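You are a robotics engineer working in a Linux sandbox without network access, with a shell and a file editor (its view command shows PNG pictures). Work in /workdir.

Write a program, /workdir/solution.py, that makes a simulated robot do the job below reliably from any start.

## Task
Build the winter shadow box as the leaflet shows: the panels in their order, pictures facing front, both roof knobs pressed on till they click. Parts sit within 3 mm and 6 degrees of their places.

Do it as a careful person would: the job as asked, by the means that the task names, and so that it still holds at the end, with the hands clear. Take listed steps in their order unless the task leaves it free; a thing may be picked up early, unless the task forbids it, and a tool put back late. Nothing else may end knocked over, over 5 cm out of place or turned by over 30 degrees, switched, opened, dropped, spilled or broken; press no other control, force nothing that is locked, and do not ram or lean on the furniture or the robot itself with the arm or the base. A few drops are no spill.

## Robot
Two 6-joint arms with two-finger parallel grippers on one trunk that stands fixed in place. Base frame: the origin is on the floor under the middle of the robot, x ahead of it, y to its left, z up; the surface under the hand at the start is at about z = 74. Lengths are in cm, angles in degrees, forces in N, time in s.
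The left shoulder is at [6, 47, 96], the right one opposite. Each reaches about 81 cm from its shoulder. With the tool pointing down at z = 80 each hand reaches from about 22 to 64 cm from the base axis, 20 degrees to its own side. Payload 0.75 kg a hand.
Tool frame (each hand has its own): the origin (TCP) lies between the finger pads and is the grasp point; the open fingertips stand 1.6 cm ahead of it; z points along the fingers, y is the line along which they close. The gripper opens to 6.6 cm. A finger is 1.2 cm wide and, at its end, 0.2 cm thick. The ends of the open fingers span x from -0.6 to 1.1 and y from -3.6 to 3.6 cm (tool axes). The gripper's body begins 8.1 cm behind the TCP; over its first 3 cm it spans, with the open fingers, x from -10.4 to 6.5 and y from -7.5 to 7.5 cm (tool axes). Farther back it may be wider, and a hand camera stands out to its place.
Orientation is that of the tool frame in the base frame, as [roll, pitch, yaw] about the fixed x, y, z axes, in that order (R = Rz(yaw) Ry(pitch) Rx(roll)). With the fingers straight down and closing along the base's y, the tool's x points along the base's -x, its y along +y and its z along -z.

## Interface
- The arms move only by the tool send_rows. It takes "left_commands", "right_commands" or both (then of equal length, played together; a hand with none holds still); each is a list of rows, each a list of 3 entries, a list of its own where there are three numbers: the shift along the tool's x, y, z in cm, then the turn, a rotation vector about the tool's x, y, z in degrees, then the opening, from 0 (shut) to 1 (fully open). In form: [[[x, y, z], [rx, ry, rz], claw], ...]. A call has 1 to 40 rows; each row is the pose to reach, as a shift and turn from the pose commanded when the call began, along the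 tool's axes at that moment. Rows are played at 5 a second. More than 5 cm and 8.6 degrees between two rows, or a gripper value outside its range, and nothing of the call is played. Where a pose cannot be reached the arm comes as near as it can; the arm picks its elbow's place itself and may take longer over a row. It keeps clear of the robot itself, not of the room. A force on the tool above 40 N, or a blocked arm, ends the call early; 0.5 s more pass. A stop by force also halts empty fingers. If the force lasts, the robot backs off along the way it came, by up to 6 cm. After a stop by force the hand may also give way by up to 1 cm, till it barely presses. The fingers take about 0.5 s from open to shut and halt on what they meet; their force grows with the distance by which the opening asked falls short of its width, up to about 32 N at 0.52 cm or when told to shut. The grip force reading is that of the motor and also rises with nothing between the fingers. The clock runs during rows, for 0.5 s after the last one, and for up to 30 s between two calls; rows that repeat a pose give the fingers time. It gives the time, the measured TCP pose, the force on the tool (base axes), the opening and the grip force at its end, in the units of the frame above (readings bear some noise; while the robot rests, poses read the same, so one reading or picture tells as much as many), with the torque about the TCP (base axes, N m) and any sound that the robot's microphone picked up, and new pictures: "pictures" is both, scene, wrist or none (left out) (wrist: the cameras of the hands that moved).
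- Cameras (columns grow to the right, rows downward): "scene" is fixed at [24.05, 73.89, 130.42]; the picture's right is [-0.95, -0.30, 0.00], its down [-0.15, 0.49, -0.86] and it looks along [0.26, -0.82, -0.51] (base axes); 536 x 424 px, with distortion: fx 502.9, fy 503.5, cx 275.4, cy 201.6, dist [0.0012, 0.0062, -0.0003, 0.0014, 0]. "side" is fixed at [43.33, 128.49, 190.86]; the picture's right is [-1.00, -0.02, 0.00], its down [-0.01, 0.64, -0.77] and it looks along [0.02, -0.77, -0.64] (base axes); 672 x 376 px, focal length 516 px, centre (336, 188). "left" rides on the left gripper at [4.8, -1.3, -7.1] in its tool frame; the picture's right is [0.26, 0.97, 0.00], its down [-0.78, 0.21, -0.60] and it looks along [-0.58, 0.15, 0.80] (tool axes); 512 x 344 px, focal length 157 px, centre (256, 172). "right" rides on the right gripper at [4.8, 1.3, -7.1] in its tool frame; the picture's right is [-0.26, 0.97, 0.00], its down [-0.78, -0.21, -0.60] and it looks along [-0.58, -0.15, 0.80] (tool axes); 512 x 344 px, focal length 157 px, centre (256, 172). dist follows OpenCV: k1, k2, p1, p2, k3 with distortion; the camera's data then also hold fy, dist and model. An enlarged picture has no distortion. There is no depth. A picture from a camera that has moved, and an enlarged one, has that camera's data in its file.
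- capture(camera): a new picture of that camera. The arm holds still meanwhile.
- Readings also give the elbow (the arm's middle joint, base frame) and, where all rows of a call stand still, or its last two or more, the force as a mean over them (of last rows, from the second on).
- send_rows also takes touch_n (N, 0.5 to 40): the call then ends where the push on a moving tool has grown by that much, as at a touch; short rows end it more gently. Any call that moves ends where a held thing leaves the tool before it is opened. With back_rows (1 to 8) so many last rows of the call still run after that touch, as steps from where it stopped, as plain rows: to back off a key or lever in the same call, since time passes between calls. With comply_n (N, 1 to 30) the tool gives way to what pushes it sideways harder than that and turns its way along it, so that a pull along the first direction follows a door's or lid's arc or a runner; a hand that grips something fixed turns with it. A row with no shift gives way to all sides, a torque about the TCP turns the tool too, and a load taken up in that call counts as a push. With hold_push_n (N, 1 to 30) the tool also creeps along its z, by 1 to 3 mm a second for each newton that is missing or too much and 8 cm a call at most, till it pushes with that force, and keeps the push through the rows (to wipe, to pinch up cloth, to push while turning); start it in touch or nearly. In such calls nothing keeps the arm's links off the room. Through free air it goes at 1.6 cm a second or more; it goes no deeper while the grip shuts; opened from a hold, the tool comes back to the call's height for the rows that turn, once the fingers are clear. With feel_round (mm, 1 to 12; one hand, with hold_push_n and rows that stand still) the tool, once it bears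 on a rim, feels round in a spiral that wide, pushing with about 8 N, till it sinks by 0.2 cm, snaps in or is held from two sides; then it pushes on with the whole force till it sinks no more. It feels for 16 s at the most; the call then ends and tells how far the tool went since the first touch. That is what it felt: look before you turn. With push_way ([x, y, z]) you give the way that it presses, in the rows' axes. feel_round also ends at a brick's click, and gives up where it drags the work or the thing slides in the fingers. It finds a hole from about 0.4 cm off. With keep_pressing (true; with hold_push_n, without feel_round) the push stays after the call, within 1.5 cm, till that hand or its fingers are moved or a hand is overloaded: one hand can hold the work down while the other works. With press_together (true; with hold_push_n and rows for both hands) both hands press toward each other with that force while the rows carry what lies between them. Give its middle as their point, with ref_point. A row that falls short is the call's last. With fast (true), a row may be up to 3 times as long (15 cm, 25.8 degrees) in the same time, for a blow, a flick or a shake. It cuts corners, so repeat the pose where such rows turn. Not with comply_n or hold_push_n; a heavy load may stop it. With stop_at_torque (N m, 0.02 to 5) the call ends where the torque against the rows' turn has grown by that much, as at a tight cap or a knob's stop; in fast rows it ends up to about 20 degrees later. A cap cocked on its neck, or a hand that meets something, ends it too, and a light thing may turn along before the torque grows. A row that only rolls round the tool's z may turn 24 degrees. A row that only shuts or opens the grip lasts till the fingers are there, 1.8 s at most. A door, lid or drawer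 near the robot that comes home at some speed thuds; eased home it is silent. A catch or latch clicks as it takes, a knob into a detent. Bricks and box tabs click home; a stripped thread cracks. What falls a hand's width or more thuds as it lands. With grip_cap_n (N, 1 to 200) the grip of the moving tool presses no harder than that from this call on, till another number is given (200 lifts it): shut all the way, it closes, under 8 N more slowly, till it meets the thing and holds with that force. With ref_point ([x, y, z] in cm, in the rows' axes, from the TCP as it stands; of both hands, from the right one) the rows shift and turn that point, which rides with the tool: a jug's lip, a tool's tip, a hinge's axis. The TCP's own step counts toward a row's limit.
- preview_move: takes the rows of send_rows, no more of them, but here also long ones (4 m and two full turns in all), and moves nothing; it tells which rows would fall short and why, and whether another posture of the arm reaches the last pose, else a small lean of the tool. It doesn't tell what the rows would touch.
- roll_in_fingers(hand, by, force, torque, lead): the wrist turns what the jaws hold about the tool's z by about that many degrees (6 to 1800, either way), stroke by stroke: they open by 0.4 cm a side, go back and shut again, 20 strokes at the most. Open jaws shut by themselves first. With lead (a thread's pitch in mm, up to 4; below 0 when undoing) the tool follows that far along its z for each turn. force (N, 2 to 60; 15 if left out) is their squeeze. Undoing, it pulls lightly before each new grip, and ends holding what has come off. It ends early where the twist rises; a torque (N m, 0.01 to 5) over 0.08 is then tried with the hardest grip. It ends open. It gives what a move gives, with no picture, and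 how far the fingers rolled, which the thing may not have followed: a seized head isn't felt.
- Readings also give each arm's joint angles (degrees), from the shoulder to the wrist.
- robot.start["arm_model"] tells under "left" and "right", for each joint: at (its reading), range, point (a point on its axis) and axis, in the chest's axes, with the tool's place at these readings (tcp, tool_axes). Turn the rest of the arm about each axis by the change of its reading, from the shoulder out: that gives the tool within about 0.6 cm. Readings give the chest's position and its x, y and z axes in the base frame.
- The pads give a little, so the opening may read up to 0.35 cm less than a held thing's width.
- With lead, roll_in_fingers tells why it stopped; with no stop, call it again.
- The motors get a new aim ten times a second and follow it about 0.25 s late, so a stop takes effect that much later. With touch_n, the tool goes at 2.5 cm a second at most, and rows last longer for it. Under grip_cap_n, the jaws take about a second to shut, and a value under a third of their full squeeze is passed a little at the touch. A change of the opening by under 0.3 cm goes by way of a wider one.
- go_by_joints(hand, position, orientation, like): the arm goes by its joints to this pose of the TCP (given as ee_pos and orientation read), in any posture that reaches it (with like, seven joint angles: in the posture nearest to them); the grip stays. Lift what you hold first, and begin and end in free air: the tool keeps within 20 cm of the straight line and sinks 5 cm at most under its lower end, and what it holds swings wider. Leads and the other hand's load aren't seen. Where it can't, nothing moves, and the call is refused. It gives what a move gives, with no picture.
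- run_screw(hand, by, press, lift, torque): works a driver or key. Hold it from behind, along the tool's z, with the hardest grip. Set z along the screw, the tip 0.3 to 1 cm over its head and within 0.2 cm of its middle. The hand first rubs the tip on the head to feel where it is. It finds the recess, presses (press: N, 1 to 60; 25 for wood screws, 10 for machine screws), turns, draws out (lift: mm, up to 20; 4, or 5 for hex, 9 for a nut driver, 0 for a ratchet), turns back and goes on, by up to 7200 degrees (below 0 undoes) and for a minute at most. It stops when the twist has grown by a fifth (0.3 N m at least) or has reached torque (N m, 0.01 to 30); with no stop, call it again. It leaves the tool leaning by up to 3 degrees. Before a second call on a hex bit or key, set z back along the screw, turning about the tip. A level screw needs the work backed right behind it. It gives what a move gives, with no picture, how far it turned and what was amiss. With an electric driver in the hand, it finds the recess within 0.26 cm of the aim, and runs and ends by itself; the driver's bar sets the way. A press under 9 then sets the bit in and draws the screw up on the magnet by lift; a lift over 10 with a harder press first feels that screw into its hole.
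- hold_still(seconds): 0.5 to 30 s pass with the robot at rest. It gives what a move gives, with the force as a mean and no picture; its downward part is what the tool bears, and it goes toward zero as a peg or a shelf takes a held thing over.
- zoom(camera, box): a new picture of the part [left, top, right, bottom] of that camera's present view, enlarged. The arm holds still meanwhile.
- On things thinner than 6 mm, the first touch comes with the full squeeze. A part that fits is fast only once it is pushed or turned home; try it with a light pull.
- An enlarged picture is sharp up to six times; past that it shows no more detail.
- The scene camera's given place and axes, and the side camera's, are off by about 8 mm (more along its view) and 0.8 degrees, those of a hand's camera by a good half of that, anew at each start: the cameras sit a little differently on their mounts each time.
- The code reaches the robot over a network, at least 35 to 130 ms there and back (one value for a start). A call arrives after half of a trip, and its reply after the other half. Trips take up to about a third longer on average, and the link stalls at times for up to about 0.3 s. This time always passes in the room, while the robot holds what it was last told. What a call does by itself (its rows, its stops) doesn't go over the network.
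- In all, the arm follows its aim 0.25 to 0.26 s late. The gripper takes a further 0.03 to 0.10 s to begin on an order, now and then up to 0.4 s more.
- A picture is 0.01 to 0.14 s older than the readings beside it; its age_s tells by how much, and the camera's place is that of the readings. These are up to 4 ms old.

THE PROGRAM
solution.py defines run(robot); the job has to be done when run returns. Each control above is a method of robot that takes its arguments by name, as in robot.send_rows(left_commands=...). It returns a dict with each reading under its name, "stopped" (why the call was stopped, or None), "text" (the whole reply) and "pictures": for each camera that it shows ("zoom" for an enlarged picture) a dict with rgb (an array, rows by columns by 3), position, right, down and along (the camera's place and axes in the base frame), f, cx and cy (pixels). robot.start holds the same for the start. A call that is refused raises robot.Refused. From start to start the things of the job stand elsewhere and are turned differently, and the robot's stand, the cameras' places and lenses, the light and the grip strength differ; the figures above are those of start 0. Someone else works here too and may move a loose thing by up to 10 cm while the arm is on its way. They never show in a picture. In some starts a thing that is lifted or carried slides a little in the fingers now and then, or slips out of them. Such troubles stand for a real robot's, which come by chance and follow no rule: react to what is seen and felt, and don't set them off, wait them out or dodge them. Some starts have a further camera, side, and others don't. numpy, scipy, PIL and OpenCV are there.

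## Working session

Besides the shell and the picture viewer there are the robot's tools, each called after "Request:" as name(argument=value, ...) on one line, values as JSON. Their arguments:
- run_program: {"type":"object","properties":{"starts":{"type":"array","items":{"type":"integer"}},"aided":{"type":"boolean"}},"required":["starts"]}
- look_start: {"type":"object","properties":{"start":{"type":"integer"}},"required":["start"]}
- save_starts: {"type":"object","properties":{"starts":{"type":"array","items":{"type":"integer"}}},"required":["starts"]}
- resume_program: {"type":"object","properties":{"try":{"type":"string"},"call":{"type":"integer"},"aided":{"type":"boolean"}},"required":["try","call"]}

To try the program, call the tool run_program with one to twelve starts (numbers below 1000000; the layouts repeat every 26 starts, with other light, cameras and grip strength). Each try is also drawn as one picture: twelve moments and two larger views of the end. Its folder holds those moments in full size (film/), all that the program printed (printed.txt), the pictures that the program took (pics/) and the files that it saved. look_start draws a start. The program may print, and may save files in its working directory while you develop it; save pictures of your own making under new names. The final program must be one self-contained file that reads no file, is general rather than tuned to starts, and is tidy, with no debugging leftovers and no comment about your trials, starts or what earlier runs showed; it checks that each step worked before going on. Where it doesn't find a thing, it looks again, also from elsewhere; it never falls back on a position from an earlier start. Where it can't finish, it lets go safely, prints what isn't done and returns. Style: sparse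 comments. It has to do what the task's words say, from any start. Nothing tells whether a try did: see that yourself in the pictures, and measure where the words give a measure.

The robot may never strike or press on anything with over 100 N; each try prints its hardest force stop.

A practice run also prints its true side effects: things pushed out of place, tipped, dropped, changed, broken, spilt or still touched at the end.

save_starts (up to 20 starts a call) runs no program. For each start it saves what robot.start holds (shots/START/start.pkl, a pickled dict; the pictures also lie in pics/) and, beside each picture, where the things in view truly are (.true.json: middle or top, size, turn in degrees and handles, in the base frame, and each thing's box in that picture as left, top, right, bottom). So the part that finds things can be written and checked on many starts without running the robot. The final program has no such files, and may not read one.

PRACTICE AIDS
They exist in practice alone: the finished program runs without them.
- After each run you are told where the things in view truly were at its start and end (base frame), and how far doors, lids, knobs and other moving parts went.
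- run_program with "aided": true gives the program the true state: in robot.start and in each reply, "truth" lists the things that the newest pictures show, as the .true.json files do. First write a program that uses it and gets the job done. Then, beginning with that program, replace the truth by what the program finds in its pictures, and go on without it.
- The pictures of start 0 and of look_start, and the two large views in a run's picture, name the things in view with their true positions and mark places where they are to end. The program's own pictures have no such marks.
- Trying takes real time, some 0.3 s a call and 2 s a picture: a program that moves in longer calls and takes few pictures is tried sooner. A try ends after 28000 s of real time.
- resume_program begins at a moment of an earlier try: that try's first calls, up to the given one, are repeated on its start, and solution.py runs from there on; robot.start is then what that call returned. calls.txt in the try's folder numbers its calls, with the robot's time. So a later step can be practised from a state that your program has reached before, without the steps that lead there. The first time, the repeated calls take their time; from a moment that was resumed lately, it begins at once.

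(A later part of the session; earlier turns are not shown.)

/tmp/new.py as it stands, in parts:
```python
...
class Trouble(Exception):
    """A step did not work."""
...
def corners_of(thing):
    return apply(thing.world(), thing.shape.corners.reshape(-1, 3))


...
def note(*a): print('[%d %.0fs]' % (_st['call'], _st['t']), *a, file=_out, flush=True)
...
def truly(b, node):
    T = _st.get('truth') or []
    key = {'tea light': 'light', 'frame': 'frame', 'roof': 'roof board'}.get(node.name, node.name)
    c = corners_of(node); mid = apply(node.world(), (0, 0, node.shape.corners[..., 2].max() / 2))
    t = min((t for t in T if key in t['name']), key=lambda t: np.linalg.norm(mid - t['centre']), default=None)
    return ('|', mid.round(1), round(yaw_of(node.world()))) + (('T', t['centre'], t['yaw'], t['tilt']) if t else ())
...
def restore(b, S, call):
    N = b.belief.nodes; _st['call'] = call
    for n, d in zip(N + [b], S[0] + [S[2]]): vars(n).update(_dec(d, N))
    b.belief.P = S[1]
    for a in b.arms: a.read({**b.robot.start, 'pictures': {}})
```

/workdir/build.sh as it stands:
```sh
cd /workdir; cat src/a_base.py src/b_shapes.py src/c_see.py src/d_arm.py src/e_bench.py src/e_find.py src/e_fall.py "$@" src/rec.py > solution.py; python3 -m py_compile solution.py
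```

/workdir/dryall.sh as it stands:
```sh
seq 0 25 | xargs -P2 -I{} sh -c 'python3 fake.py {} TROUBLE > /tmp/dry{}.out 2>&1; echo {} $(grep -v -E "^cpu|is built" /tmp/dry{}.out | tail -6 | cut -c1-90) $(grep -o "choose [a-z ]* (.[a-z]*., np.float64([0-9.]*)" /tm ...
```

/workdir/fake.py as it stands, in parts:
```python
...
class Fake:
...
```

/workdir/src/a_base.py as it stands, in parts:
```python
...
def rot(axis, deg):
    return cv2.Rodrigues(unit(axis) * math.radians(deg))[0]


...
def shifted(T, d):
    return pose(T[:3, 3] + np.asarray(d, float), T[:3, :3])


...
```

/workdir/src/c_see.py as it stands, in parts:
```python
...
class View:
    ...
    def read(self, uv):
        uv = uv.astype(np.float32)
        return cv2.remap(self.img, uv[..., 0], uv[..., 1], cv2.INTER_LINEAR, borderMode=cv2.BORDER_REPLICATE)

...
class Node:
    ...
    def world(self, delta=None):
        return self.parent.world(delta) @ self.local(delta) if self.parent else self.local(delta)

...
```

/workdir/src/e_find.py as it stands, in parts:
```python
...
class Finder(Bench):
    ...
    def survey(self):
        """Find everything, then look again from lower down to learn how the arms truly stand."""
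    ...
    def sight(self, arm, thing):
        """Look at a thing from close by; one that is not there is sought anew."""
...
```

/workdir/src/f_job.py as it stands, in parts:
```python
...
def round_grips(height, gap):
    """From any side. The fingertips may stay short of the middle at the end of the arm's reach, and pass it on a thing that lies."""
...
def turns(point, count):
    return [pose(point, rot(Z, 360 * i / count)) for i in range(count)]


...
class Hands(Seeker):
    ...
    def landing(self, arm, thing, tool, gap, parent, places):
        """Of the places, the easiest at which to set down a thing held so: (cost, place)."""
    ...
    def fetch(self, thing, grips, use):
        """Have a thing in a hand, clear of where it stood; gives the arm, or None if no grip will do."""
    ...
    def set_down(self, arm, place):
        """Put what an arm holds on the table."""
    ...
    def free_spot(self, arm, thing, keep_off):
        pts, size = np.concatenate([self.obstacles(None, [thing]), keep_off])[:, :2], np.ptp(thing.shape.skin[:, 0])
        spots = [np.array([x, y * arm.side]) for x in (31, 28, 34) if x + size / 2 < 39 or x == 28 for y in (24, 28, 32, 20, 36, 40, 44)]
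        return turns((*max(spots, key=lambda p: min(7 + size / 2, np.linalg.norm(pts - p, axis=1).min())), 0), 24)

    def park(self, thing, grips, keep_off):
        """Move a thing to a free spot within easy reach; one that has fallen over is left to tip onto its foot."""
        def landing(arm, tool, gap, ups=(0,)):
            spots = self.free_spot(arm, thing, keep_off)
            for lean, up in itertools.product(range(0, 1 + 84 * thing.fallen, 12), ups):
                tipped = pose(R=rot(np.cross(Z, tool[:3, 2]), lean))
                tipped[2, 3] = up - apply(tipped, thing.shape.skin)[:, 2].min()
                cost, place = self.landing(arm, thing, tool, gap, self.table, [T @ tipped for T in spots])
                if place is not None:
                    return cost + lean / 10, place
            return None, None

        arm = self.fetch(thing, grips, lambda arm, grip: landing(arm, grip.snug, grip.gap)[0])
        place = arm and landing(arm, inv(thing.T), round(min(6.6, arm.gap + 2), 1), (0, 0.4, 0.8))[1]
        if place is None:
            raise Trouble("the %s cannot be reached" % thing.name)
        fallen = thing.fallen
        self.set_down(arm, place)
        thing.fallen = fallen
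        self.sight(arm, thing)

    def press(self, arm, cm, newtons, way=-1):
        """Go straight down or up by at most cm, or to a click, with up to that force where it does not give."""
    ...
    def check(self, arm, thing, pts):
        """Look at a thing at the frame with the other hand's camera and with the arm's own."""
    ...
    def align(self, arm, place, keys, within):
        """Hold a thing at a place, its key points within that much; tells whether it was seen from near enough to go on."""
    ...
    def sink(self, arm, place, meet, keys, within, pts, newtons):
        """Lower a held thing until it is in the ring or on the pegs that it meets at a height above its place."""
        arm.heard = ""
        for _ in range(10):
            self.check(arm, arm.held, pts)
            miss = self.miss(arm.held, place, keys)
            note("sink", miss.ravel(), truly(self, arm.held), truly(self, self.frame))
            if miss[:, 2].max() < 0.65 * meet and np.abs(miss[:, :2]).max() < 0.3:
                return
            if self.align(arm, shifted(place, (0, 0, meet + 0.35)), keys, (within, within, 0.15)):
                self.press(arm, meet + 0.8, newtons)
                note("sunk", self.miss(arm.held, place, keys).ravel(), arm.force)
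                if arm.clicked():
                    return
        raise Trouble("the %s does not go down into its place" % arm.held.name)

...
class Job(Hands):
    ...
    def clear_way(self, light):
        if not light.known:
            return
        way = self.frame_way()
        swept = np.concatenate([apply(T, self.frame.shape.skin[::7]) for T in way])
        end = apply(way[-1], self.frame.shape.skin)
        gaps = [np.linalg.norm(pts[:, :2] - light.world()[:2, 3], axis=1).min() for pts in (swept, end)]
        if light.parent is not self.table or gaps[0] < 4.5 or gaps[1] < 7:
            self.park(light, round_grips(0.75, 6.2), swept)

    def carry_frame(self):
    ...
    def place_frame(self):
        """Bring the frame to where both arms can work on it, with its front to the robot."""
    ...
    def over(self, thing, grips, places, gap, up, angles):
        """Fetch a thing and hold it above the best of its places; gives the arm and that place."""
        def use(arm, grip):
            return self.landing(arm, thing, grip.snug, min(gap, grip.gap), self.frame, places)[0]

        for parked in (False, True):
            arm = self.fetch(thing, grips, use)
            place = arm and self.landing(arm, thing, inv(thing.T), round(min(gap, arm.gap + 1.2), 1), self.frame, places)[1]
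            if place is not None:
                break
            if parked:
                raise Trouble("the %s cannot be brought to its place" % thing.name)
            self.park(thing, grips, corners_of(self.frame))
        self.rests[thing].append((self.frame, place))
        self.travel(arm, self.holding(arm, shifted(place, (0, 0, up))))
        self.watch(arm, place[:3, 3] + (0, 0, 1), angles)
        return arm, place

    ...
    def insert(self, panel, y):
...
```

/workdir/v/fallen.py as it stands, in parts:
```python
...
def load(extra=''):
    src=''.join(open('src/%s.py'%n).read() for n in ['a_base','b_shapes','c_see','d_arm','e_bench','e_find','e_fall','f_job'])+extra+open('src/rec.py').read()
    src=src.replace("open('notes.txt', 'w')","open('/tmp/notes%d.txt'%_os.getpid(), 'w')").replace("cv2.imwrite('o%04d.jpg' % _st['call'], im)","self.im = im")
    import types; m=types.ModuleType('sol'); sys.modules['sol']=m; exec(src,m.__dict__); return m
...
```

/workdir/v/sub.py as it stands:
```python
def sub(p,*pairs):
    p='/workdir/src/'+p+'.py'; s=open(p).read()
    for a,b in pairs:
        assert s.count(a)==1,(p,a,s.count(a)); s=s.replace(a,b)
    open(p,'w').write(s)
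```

```bash
cd /workdir && sh build.sh src/f_job.py && cat > v/pk.py <<'EOF'
import sys
src=open('/workdir/fake.py').read().split("G['run'](Fake())")[0]
sys.argv=['x','5']; sys.path.insert(0,'/workdir'); exec(src)
job=Job(Fake()); job.survey(); job.place_frame()
print([l.world()[:3,3].round(1) for l in job.lights], job.board.world()[:3,3], job.frame.world()[:3,3])
L=job.lights[1]; arm=job.right
gs=[g for g in round_grips(.75,6.2) if g.gap>6]
for kind in (45,-45,-52,-58):
    g=[g for g in gs if g.kind==kind][0]
    print(kind)
    for x in (25,28,31,34,37):
        print(x,[ (lambda c: None if c is None else round(float(c),1))(job.landing(arm,L,g.snug,g.gap,job.table,turns((x,-y,0),24))[0]) for y in (12,16,20,24,28,32,36,40,44)])
print(job.free_spot(arm,L,corners_of(job.frame))[0][:3,3])
EOF
python3 v/pk.py
```

```text
[array([68.6, -8.4, 74.6]), array([40.8, 17.8, 74.4])] [ 55.3 -15.4  74.6] [29.8 -0.  74. ]
45
25 [0.2, 0.2, 0.1, 0.0, 0.0, 0.0, 0.0, 0.0, 0.0]
28 [0.2, 0.2, 0.1, 0.0, 0.0, 0.0, 0.0, 0.0, 0.0]
31 [0.2, 0.1, 0.1, 0.0, 0.0, 0.0, 0.0, 0.1, 0.0]
34 [0.2, 0.2, 0.0, 0.0, 0.0, 0.0, 0.1, 0.1, 0.0]
37 [2.2, 0.2, 0.1, 0.0, 0.0, 0.1, 0.3, 0.5, 0.0]
-45
25 [0.7, 0.8, 0.8, 0.8, 0.8, 0.8, 0.9, 1.1, None]
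28 [0.7, 0.8, 0.8, 0.8, 0.8, 0.8, 0.8, 0.9, 0.9]
31 [0.7, 0.7, 0.8, 0.8, 0.8, 0.8, 0.8, 0.8, 0.8]
34 [0.7, 0.7, 0.7, 0.8, 0.8, 0.8, 0.8, 0.8, 0.8]
37 [0.7, 0.7, 0.7, 0.7, 0.8, 0.8, 0.9, 0.8, 2.9]
-52
25 [0.8, 0.8, 0.8, 0.8, 0.8, 0.9, 1.2, None, None]
28 [0.8, 0.8, 0.8, 0.8, 0.8, 0.8, 0.9, 0.9, 1.0]
31 [0.7, 0.8, 0.8, 0.8, 0.8, 0.8, 0.8, 0.9, 0.9]
34 [0.7, 0.7, 0.8, 0.8, 0.8, 0.8, 0.8, 0.8, 0.8]
37 [0.7, 0.8, 0.9, 0.9, 0.8, 0.9, 1.0, 2.8, None]
-58
25 [0.8, 0.8, 0.8, 0.8, 0.9, 0.9, None, None, None]
28 [0.8, 0.8, 0.8, 0.8, 0.8, 0.9, 0.9, None, None]
31 [0.8, 0.8, 0.8, 0.8, 0.8, 0.8, 0.9, 0.9, 0.9]
34 [0.9, 0.8, 0.8, 0.8, 0.8, 0.8, 0.8, 0.8, 0.8]
37 [None, None, None, 3.0, 0.8, 0.9, None, None, None]
[ 31. -24.   0.]
```

```bash
cd /workdir && sed -n 270,285p runs/027_start317/notes.txt | cut -c1-200; cat replay.py; cat src/x_exp4.py
```

```text
[223 448s] press 1 [0.13 0.03 0.02] [10.5  7.5  9.9] 3.51                                                                                                
[224 450s] press 2 [0.12 0.02 0.01] [ 3.   3.7 13.7] 3.51                                                                                                 
[225 451s] sunk [-0.01  0.12  0.86] [1.6 4.  7.7]
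[225 451s] TROUBLE the tea light does not go down into its place
[226 452s] rise 1.1 [-0.09 -0.33  0.63] [ 10.9   9.  -10.9] 3.51
[227 454s] rise 1.1 [-0.19 -0.31  1.28] [ 8.8  4.4 -9. ] 3.51
[227 454s] TROUBLE the tea light cannot be reached
[227 454s] TROUBLE the tea light cannot be reached
[227 454s] TROUBLE the tea light cannot be reached
[227 454s] TROUBLE the tea light cannot be reached
[227 454s] FAILED tea light 2 the tea light cannot be reached
[232 470s] CHECKPOINT
[232 470s] STEP the frame's place
[232 470s] CHECKPOINT
[232 470s] STEP sky panel
[232 470s] choose sky panel ('left', np.float64(0.1), array([-2.76,  0.  , 10.12]), array([ 0.57, -0.  , -0.82]), 0, array([ -34.,  -30.,   51.,  -36.,   51., -103.]))
# replay(RUN, source, call): runs the source on the logged replies up to that call; gives the globals, the bench and the reply
import pickle,sys,os,numpy as np,cv2
class Halt(BaseException): pass
def unpack(d):
    d=dict(d); d['pictures']={k:{**v,'rgb':cv2.imdecode(v['rgb'],1)} for k,v in d.get('pictures',{}).items()}; return d
def replay(run,source,call,patch=None):
    L=pickle.load(open(f'/workdir/runs/{run}/log.pkl','rb')); src=open(source).read()
    os.makedirs('/tmp/rp'+run,exist_ok=True); os.chdir('/tmp/rp'+run); G={}; exec(src,G)
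    if patch: patch(G)
    box={}; init=G['Bench'].__init__
    def i2(s,r): box['b']=s; init(s,r)
    G['Bench'].__init__=i2
    class R:
        class Refused(Exception): pass
        start=unpack(L[0][2]); i=0
        def __getattr__(s,n):
            def f(**k):
                s.i+=1
                if s.i>=len(L): raise Halt
                m,kk,d=L[s.i]
                if m!=n: print('DIVERGED',s.i,m,n); raise Halt
                if isinstance(d,str): raise s.Refused(d)
                d=unpack(d)
                if s.i==call: box['d']=d; box['k']=kk; raise Halt
                return d
            return f
    try: G['_run'](G['_Rec'](R()))
    except Halt: pass
    os.chdir('/workdir')
    return G,box['b'],box.get('d'),box.get('k')
def overlay(G,view,best,name,scale=2):
    im=cv2.resize(np.ascontiguousarray(view.rgb[...,::-1]),None,fx=scale,fy=scale,interpolation=cv2.INTER_CUBIC)
    for u,w,k in zip(best['S']['uv'],best['fit'],best['S']['kind']):
        if k!=3: cv2.circle(im,tuple(np.round(((u+.5)*scale-.5)*8).astype(int).tolist()),10,(0,255,0) if w>.3 else (255,0,255),-1,cv2.LINE_AA,3)
    cv2.imwrite(name,im)

# dev only: the whole job, with some things let go on their way; goes on after a failed step if the frame is clear
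def run(robot):
    job = Job(robot)
    _drop['armed'] = {t for t in job.things[2:] if _rng.random() < (0.35 if t in job.panels and 'snow' not in t.name else 0.55)}
    fails = 0
    for step in job.steps():
        checkpoint(job); note('STEP', step[0])
        if _st['call'] > 800: break
        try: job.persist(*step[1:])
        except Trouble as t:
            print('FAILED', step[0], t); note('FAILED', step[0], t); job.finish(); fails += 1
            thing = step[2] if len(step) > 2 else None
            if thing is None or fails > 1 or thing in job.sought or np.linalg.norm((thing.world() - job.frame.world())[:2, 3]) < 15: break
    job.finish()
```

```bash
cd /workdir && cat > v/pk2.py <<'EOF'
import sys,pickle
src=open('/workdir/fake.py').read().split("G['run'](Fake())")[0]
sys.argv=['x','5']; sys.path.insert(0,'/workdir'); exec(src)
job=Job(Fake()); restore(job,pickle.load(open('/workdir/runs/027_start317/ck232.pkl','rb')),232)
L=job.lights[1]; arm=job.right
print(L.parent.name, L.T.round(2), L.world().round(2), job.frame.world().round(2), job.table.T[2,3])
print(job.rests[L][-1][1].round(2))
EOF
python3 v/pk2.py; cat src/d_arm.py | sed -n 1,225p
```

```text
right [[-0.26 -0.34 -0.91  1.04]
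 [-0.77  0.64 -0.02 -0.55]
 [ 0.59  0.69 -0.42  2.17]
 [ 0.    0.    0.    1.  ]] [[  0.27   0.25   0.93  42.37]
 [ -0.74   0.67   0.04 -38.86]
 [ -0.61  -0.7    0.37  99.34]
 [  0.     0.     0.     1.  ]] [[ 0.01  1.   -0.   28.96]
 [-1.    0.01  0.   -0.04]
 [ 0.    0.    1.   73.98]
 [ 0.    0.    0.    1.  ]] 73.97969725910411
[[-0.97 -0.26  0.    4.  ]
 [ 0.26 -0.97  0.    6.5 ]
 [ 0.    0.    1.    1.8 ]
 [ 0.    0.    0.    1.  ]]


# ---------------------------------------------------------------- the arms

UPPER, FORE, HAND = 30.58, 30.0, 19.97
LIMITS = np.radians([[-170, -150, 14, -120, 8, -172], [170, -9.2, 158, 120, 124, 172]])
GIVE = 1 / np.repeat([10500, 2500], 3)  # of each joint, in radians per N cm
FLANGE = np.array([-Z, Y, X]).T


def turned(i, a):
    c, s = math.cos(a), math.sin(a)
    return np.array(([[1, 0, 0], [0, c, -s], [0, s, c]], [[c, 0, s], [0, 1, 0], [-s, 0, c]], [[c, -s, 0], [s, c, 0], [0, 0, 1]])[i])


def links(shoulder, q):
    """The tool's pose, and a point on each joint's axis and that axis."""
    R, p, points, axes = np.eye(3), shoulder, [], []
    for i, a, length in zip((2, 1, 1, 0, 1, 0), q, (0, UPPER, FORE, 0, HAND, 0)):
        points.append(p)
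        axes.append(R[:, i])
        R = R @ turned(i, a)
        p = p + length * R[:, 0]
    return pose(p, R @ FLANGE), np.array(points), np.array(axes)


def joints_for(shoulder, T, near):
    """The joint angles for a tool pose, nearest to the given ones; None if out of reach."""
    w = T[:3, 3] - HAND * T[:3, 2] - shoulder
    d = np.linalg.norm(w)
    if not 10 < d < UPPER + FORE:
        return None
    bend = math.acos((d * d - UPPER ** 2 - FORE ** 2) / (2 * UPPER * FORE))
    lift = math.asin(w[2] / d) + math.asin(FORE * math.sin(bend) / d)
    az = math.atan2(w[1], w[0])
    M = (turned(2, az) @ turned(1, bend - lift)).T @ T[:3, :3] @ FLANGE.T
    pitch, options = math.acos(np.clip(M[0, 0], -1, 1)), []
    for s in (1, -1):
        q = np.array([az, -lift, bend, math.atan2(s * M[1, 0], -s * M[2, 0]), s * pitch, math.atan2(s * M[0, 1], s * M[0, 2])])
        options.append(near + (q - near + math.pi) % (2 * math.pi) - math.pi)
    return min(options, key=lambda q: np.abs(q - near).sum())


def jacobian(shoulder, q):
    """The tool's twist, in its own axes, for a turn of each joint."""
    T, points, axes = links(shoulder, q)
    return np.vstack([(np.cross(axes, T[:3, 3] - points) @ T[:3, :3]).T, (axes @ T[:3, :3]).T])


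def lag(q, way):
    """How far each joint rests behind its command when driven one way (1) or the other (-1); the arm's weight adds to it."""
    out = (math.cos(q[1]) + math.cos(q[1] + q[2])) / 2 - 0.8
    return np.radians([0, -0.75 - 2.5 * out, out, 0, -0.1 - 0.7 * out, 0] + way * (0.14, 1.15 + 1.1 * out, 0.38, 0.16, 0.2, 0.17))


def tool_reading(reply, name):
    return pose(reply[name + "_ee_pos"], Rotation.from_euler("xyz", reply[name + "_orientation"], degrees=True).as_matrix())


def camera_pose(pic):
    u, _, v = np.linalg.svd(np.c_[pic["right"], pic["down"], pic["along"]])
    return pose(pic["position"], u @ v)


class Trouble(Exception):
    """A step did not work."""


class Arm(Node):
    """An arm. As a node it is the true tool pose: the joints' readings with unknown offsets, and some slack."""

    SLACK = spread(0.12, 0.2)

    def __init__(self, robot, name, belief):
        super().__init__(name, belief.room_for(12))
        belief.nodes.append(self)
        start, self.side = robot.start, SIDE[name]
        self.robot, self.belief, self.known, self.held, self.both = robot, belief, True, None, [self]
        self.shoulder = start["chest position"] + np.array(start["arm_model"][name]["point"][1])
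        self.offset, self.slack, self.q = np.zeros(6), np.zeros(6), None
        self.mount, self.mount_readings = np.eye(4), 0
        belief.loosen(self, np.r_[np.radians([1, 1.3, 1.3, 1.8, 1.5, 1.5]), self.SLACK])
        self.read(start)
        self.aim, self.grip = tool_reading(start, name), 1.0
        self.trim, self.way, self.lead = np.zeros((3, 6))
        self.goal, self.heard, self.need = self.q, "", 0.7
        self.lens = start["pictures"][name]
        self.camera = belief.add(name + " camera")
        belief.put(self.camera, self.mount, spread((0.3, 0.3, 0.8), 0.45), self)

    def refresh(self):
        self.T = links(self.shoulder, self.q + self.offset)[0] @ step(self.slack)
        self.basis = np.hstack([jacobian(self.shoulder, self.q + self.offset), np.eye(6)])

    def commit(self, delta):
        T = self.local(delta)
        self.offset = self.offset + delta[self.cols[:6]]
        self.slack = twist(inv(links(self.shoulder, self.q + self.offset)[0]) @ T)
        self.refresh()

    def read(self, reply):
        a, s = reply[self.name + "_joint angles"], self.side
        self.reply, self.gap = reply, reply[self.name + "_finger_gap"]
        self.force = np.array(reply.get(self.name + "_mean force", reply[self.name + "_force"]))
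        self.shape = gripper_shape(round(max(self.gap, 0), 2), s)
        T = tool_reading(reply, self.name)
        self.follow(T, np.radians([-s * a[0], a[1] - 78.7, a[3] - 11.3, -s * a[4], a[5], -s * a[6]]))
        if self.name in (reply.get("pictures") or {}):
            self.mount_readings += 1
            self.mount = between(self.mount, inv(T) @ camera_pose(reply["pictures"][self.name]), 1 / self.mount_readings)

    def follow(self, T, q):
        """Take in a reading of the tool's pose, with joint angles near it."""
        miss, weight = twist(inv(links(self.shoulder, q)[0]) @ T), 1 / spread(0.005, 0.03)
        J = jacobian(self.shoulder, q) * weight[:, None]
        q = q + np.linalg.solve(J.T @ J + np.eye(6) / math.radians(0.1) ** 2, J.T @ (miss * weight))
        moved = 0 if self.q is None else np.abs(q - self.q).sum()
        if moved > 0.002:
            keep, cols = math.exp(-moved), self.cols[6:]
            self.slack = self.slack * keep
            self.belief.P[cols] *= keep
            self.belief.P[:, cols] *= keep
            self.belief.P[cols, cols] += (1 - keep ** 2) * self.SLACK ** 2 + spread(0.008, 0.03) ** 2
        self.q = q
        self.refresh()

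    def pose_at(self, q):
        return links(self.shoulder, q + self.offset)[0] @ step(self.slack)

    def joints(self, T, near=None, spare=0.0):
        """The readings at which the tool truly has this pose, or None; spare keeps that many degrees off the limits."""
        near = np.array([-0.7 * self.side, -1, 1, 0, 1, 0]) if near is None else near
        q = joints_for(self.shoulder, T @ inv(step(self.slack)), near + self.offset)
        if q is None:
            return None
        q, spare = q - self.offset, math.radians(spare)
        return q if (q > LIMITS[0] + spare).all() and (q < LIMITS[1] - spare).all() else None

    def play(self, path, hold=1, learn=True, ease=99, onward=False, **options):
        """Drive the joints through a list of readings, making up for their lag; tells why it stopped early."""
        aims, q = [self.aim], self.goal if onward else self.q
        for goal in path:
            self.way = np.clip(self.way + (goal - q) / 0.0012, -1, 1)
            self.goal = q = goal
            lead, before = self.trim + lag(q, self.way), self.lead
            aim, last, self.lead = links(self.shoulder, q + lead)[0], aims[-1], lead
            n = int(max(*np.divide(apart(last, aim), (4.6, 8)), np.degrees(np.abs(lead - before)).max() / ease)) + 1
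            aims += [between(last, aim, (i + 1) / n) for i in range(n)]
        aims = aims[1:] + aims[-1:] * hold
        while aims:
            part, aims = aims[:40], aims[40:]
            rows = [twist(inv(self.aim) @ T) for T in part]
            rows = [[v[:3].tolist(), np.degrees(v[3:]).tolist(), float(self.grip)] for v in rows]
            reply = self.robot.send_rows(**{self.name + "_commands": rows}, **options)
            for arm in self.both:
                arm.read(reply)
            self.heard += " %s" % reply.get("heard", "")
            if reply["stopped"]:
                self.aim, self.goal = tool_reading(reply, self.name), self.q
                return reply["stopped"]
            self.aim = part[-1]
        if learn and len(path):
            self.trim = self.trim - np.clip(self.q - q, -0.03, 0.03) * (0.5, 0.65, 0.45, 0.5, 0.35, 0.4)
        return None

    def line(self, goals, pace, q):
        """Readings along straight lines from q through tool poses."""
        path, T = [], self.pose_at(q)
        for goal in goals:
            n = int(max(np.divide(apart(T, goal), (pace, 2.5 * pace)))) + 1
            for i in range(n):
                q = self.joints(between(T, goal, (i + 1) / n), q)
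                if q is None:
                    raise Trouble("the %s arm cannot reach" % self.name)
                path.append(q)
            T = goal
        return path

    def glide(self, *goals, pace=1.5, **options):
        return self.play(self.line(goals, pace, self.q), **options)

    def sneak(self, T):
        """Come to a pose from just above it, each joint slowly and from one side, so that friction leaves it as expected."""
        high, q = (self.line([P], 99, self.q)[-1] for P in (shifted(T, Z), T))
        d = np.where(q > high, 1, -1) * np.maximum(np.abs(q - high), math.radians(0.35))
        self.glide(self.pose_at(q - d), pace=1, hold=0, learn=False)
        return self.play([q - d * s for s in np.linspace(1, 0, 7)[1:]], ease=0.3)

    def go_on(self, *goals, pace=0.25):
        """Go on from the last goal without correcting for where the arm has got to, as into a touch."""
        return self.play(self.line(goals, pace, self.goal), learn=False, onward=True)

    def bear(self, T, newtons):
        """Aim at a pose, and past it in such a way that the tool pushes straight down if it is held there."""
        q = self.line([T], 99, self.goal)[-1]
        q = q - newtons * GIVE * (T[2, :3] @ jacobian(self.shoulder, q)[:3])
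        return self.play(list(np.linspace(self.goal, q, 4)[1:]), learn=False, onward=True)

    def relax(self):
        """Stop pushing."""
        self.play([self.q], learn=False)

    def swing(self, corners, pace=3.0):
        """Move by the joints through a list of readings, starting and ending gently."""
        qs = np.array([self.q] + list(corners))
        qs = np.concatenate([np.linspace(a, b, 12) for a, b in zip(qs, qs[1:])])
        Ts = [self.pose_at(q) for q in qs]
        steps = [max(np.divide(apart(A, B), (pace, 2.2 * pace))) + 1e-6 for A, B in zip(Ts, Ts[1:])]
        along = np.cumsum([0] + steps)
        n = int(along[-1]) + 3
        speed = np.minimum(np.minimum(np.arange(n) + 1, n - np.arange(n)), 3)
        at = np.cumsum(speed) / speed.sum() * along[-1]
        return self.play(list(np.array([np.interp(at, along, j) for j in qs.T]).T))

    def clicked(self):
        """Whether the last thing heard was a catch taking."""
        return max(self.heard.rfind("snap"), self.heard.rfind("click")) > self.heard.rfind("pop")

    def feel(self):
        if self.held and self.gap < 0.06:
            raise Trouble("the %s has slipped from the fingers" % self.held.name)

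    def fingers(self, gap, **options):
        self.grip = min(1.0, gap / 6.6)
        return self.play([], hold=3, **options)
```

```bash
cd /workdir && cp -r src bak/src_027 && cat > /tmp/e.py <<'EOF'
exec(open('/workdir/v/sub.py').read())
sub('f_job',
('''        """Move a thing to a free spot within easy reach; one that has fallen over is left to tip onto its foot."""''',
 '''        """Move a thing to a free spot within easy reach, if need be leaning, to tip onto its foot; tells whether there was a way."""'''),
('''range(0, 1 + 84 * thing.fallen, 12)''','''range(0, 85 if thing.fallen else 25, 12)'''),
('''        if place is None:
            raise Trouble("the %s cannot be reached" % thing.name)
        fallen = thing.fallen
        self.set_down(arm, place)
        thing.fallen = fallen
        self.sight(arm, thing)
''','''        if place is None:
            return False
        fallen = thing.fallen
        self.set_down(arm, place)
        thing.fallen = fallen
        self.sight(arm, thing)
        return True
'''),
('''        if light.parent is not self.table or gaps[0] < 4.5 or gaps[1] < 7:
            self.park(light, round_grips(0.75, 6.2), swept)
''','''        if (light.parent is not self.table or gaps[0] < 4.5 or gaps[1] < 7) and not self.park(light, round_grips(0.75, 6.2), swept):
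            raise Trouble("the tea light cannot be moved out of the way")
'''),
('''        for parked in (False, True):
            arm = self.fetch(thing, grips, use)
''','''        # From a flat grip the hand's camera sees too little, so a far thing is first brought near.
        for parked in (False, True):
            arm = self.fetch(thing, [g for g in grips if parked or g.snug[2, 2] < -0.64], use)
'''),
('''        for _ in range(10):
            self.check(arm, arm.held, pts)
            miss = self.miss(arm.held, place, keys)
            note("sink", miss.ravel(), truly(self, arm.held), truly(self, self.frame))
            if miss[:, 2].max() < 0.65 * meet and np.abs(miss[:, :2]).max() < 0.3:
                return
            if self.align(arm, shifted(place, (0, 0, meet + 0.35)), keys, (within, within, 0.15)):
''','''        for attempt in range(16):
            self.check(arm, arm.held, pts)
            miss, wide = self.miss(arm.held, place, keys), 0.125 * math.sqrt(max(0, attempt - 5))  # if it keeps missing, try round about
            note("sink", miss.ravel(), truly(self, arm.held), truly(self, self.frame))
            if miss[:, 2].max() < 0.65 * meet and np.abs(miss[:, :2]).max() < 0.3 + wide:
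                return
            if self.align(arm, shifted(place, rot(Z, 137.5 * attempt) @ (wide, 0, meet + 0.35)), keys, (within, within, 0.15)):
'''))
EOF
python3 /tmp/e.py && grep -n "def shifted" -A4 src/a_base.py && sh build.sh src/f_job.py && python3 fake.py 5 choose TROUBLE | head -8 && time sh dryall.sh
```

```text
53:def shifted(T, d):
54-    return pose(T[:3, 3] + np.asarray(d, float), T[:3, :3])
55-
56-
57-def apart(A, B):
The shadow box is built.
cpu 6 wall 6
[00s]chooseframe('right',(1.0),([6.8,0.02,9.44]),([-0.,-0.26,-0.97]),0,([45.,-31.,48.,-12.,63.,-129.]))
[2558s]choosetealightNone
[2558s]choosetealight('right',(15.8),([-0.77,-0.64,2.46]),([0.6,0.51,-0.62]),0,([29.,-12.,37.,33.,16.,-39.]))
[3784s]choosetealight('right',(4.3),([-0.79,-0.29,2.31]),([0.26,0.09,-0.96]),0,([32.,-55.,112.,28.,36.,64.]))
[57125s]choosetealight('left',(4.3),([-0.83,-0.15,2.31]),([0.27,0.05,-0.96]),0,([-47.,-46.,93.,23.,36.,105.]))
[80178s]chooseskypanel('left',(0.5),([-2.85,0.,10.01]),([0.64,-0.,-0.77]),0,([-32.,-27.,47.,-42.,55.,-101.]))
0 7.1;1 7.1;2 7.1;3 7.3;4 7.1;5 15.8;6 7.9;7 7.1;8 7.1;9 7.1;10 7.6;11 8.0;12 11.4;13 7.1;14 9.3;15 13.8;16 13.2;17 7.0;18 7.1;19 7.1;20 7.1;21 7.1;22 7.1;23 11.2;24 7.8;25 8.3;
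real	1m34.411s
user	3m0.634s
sys	0m1.673s
```

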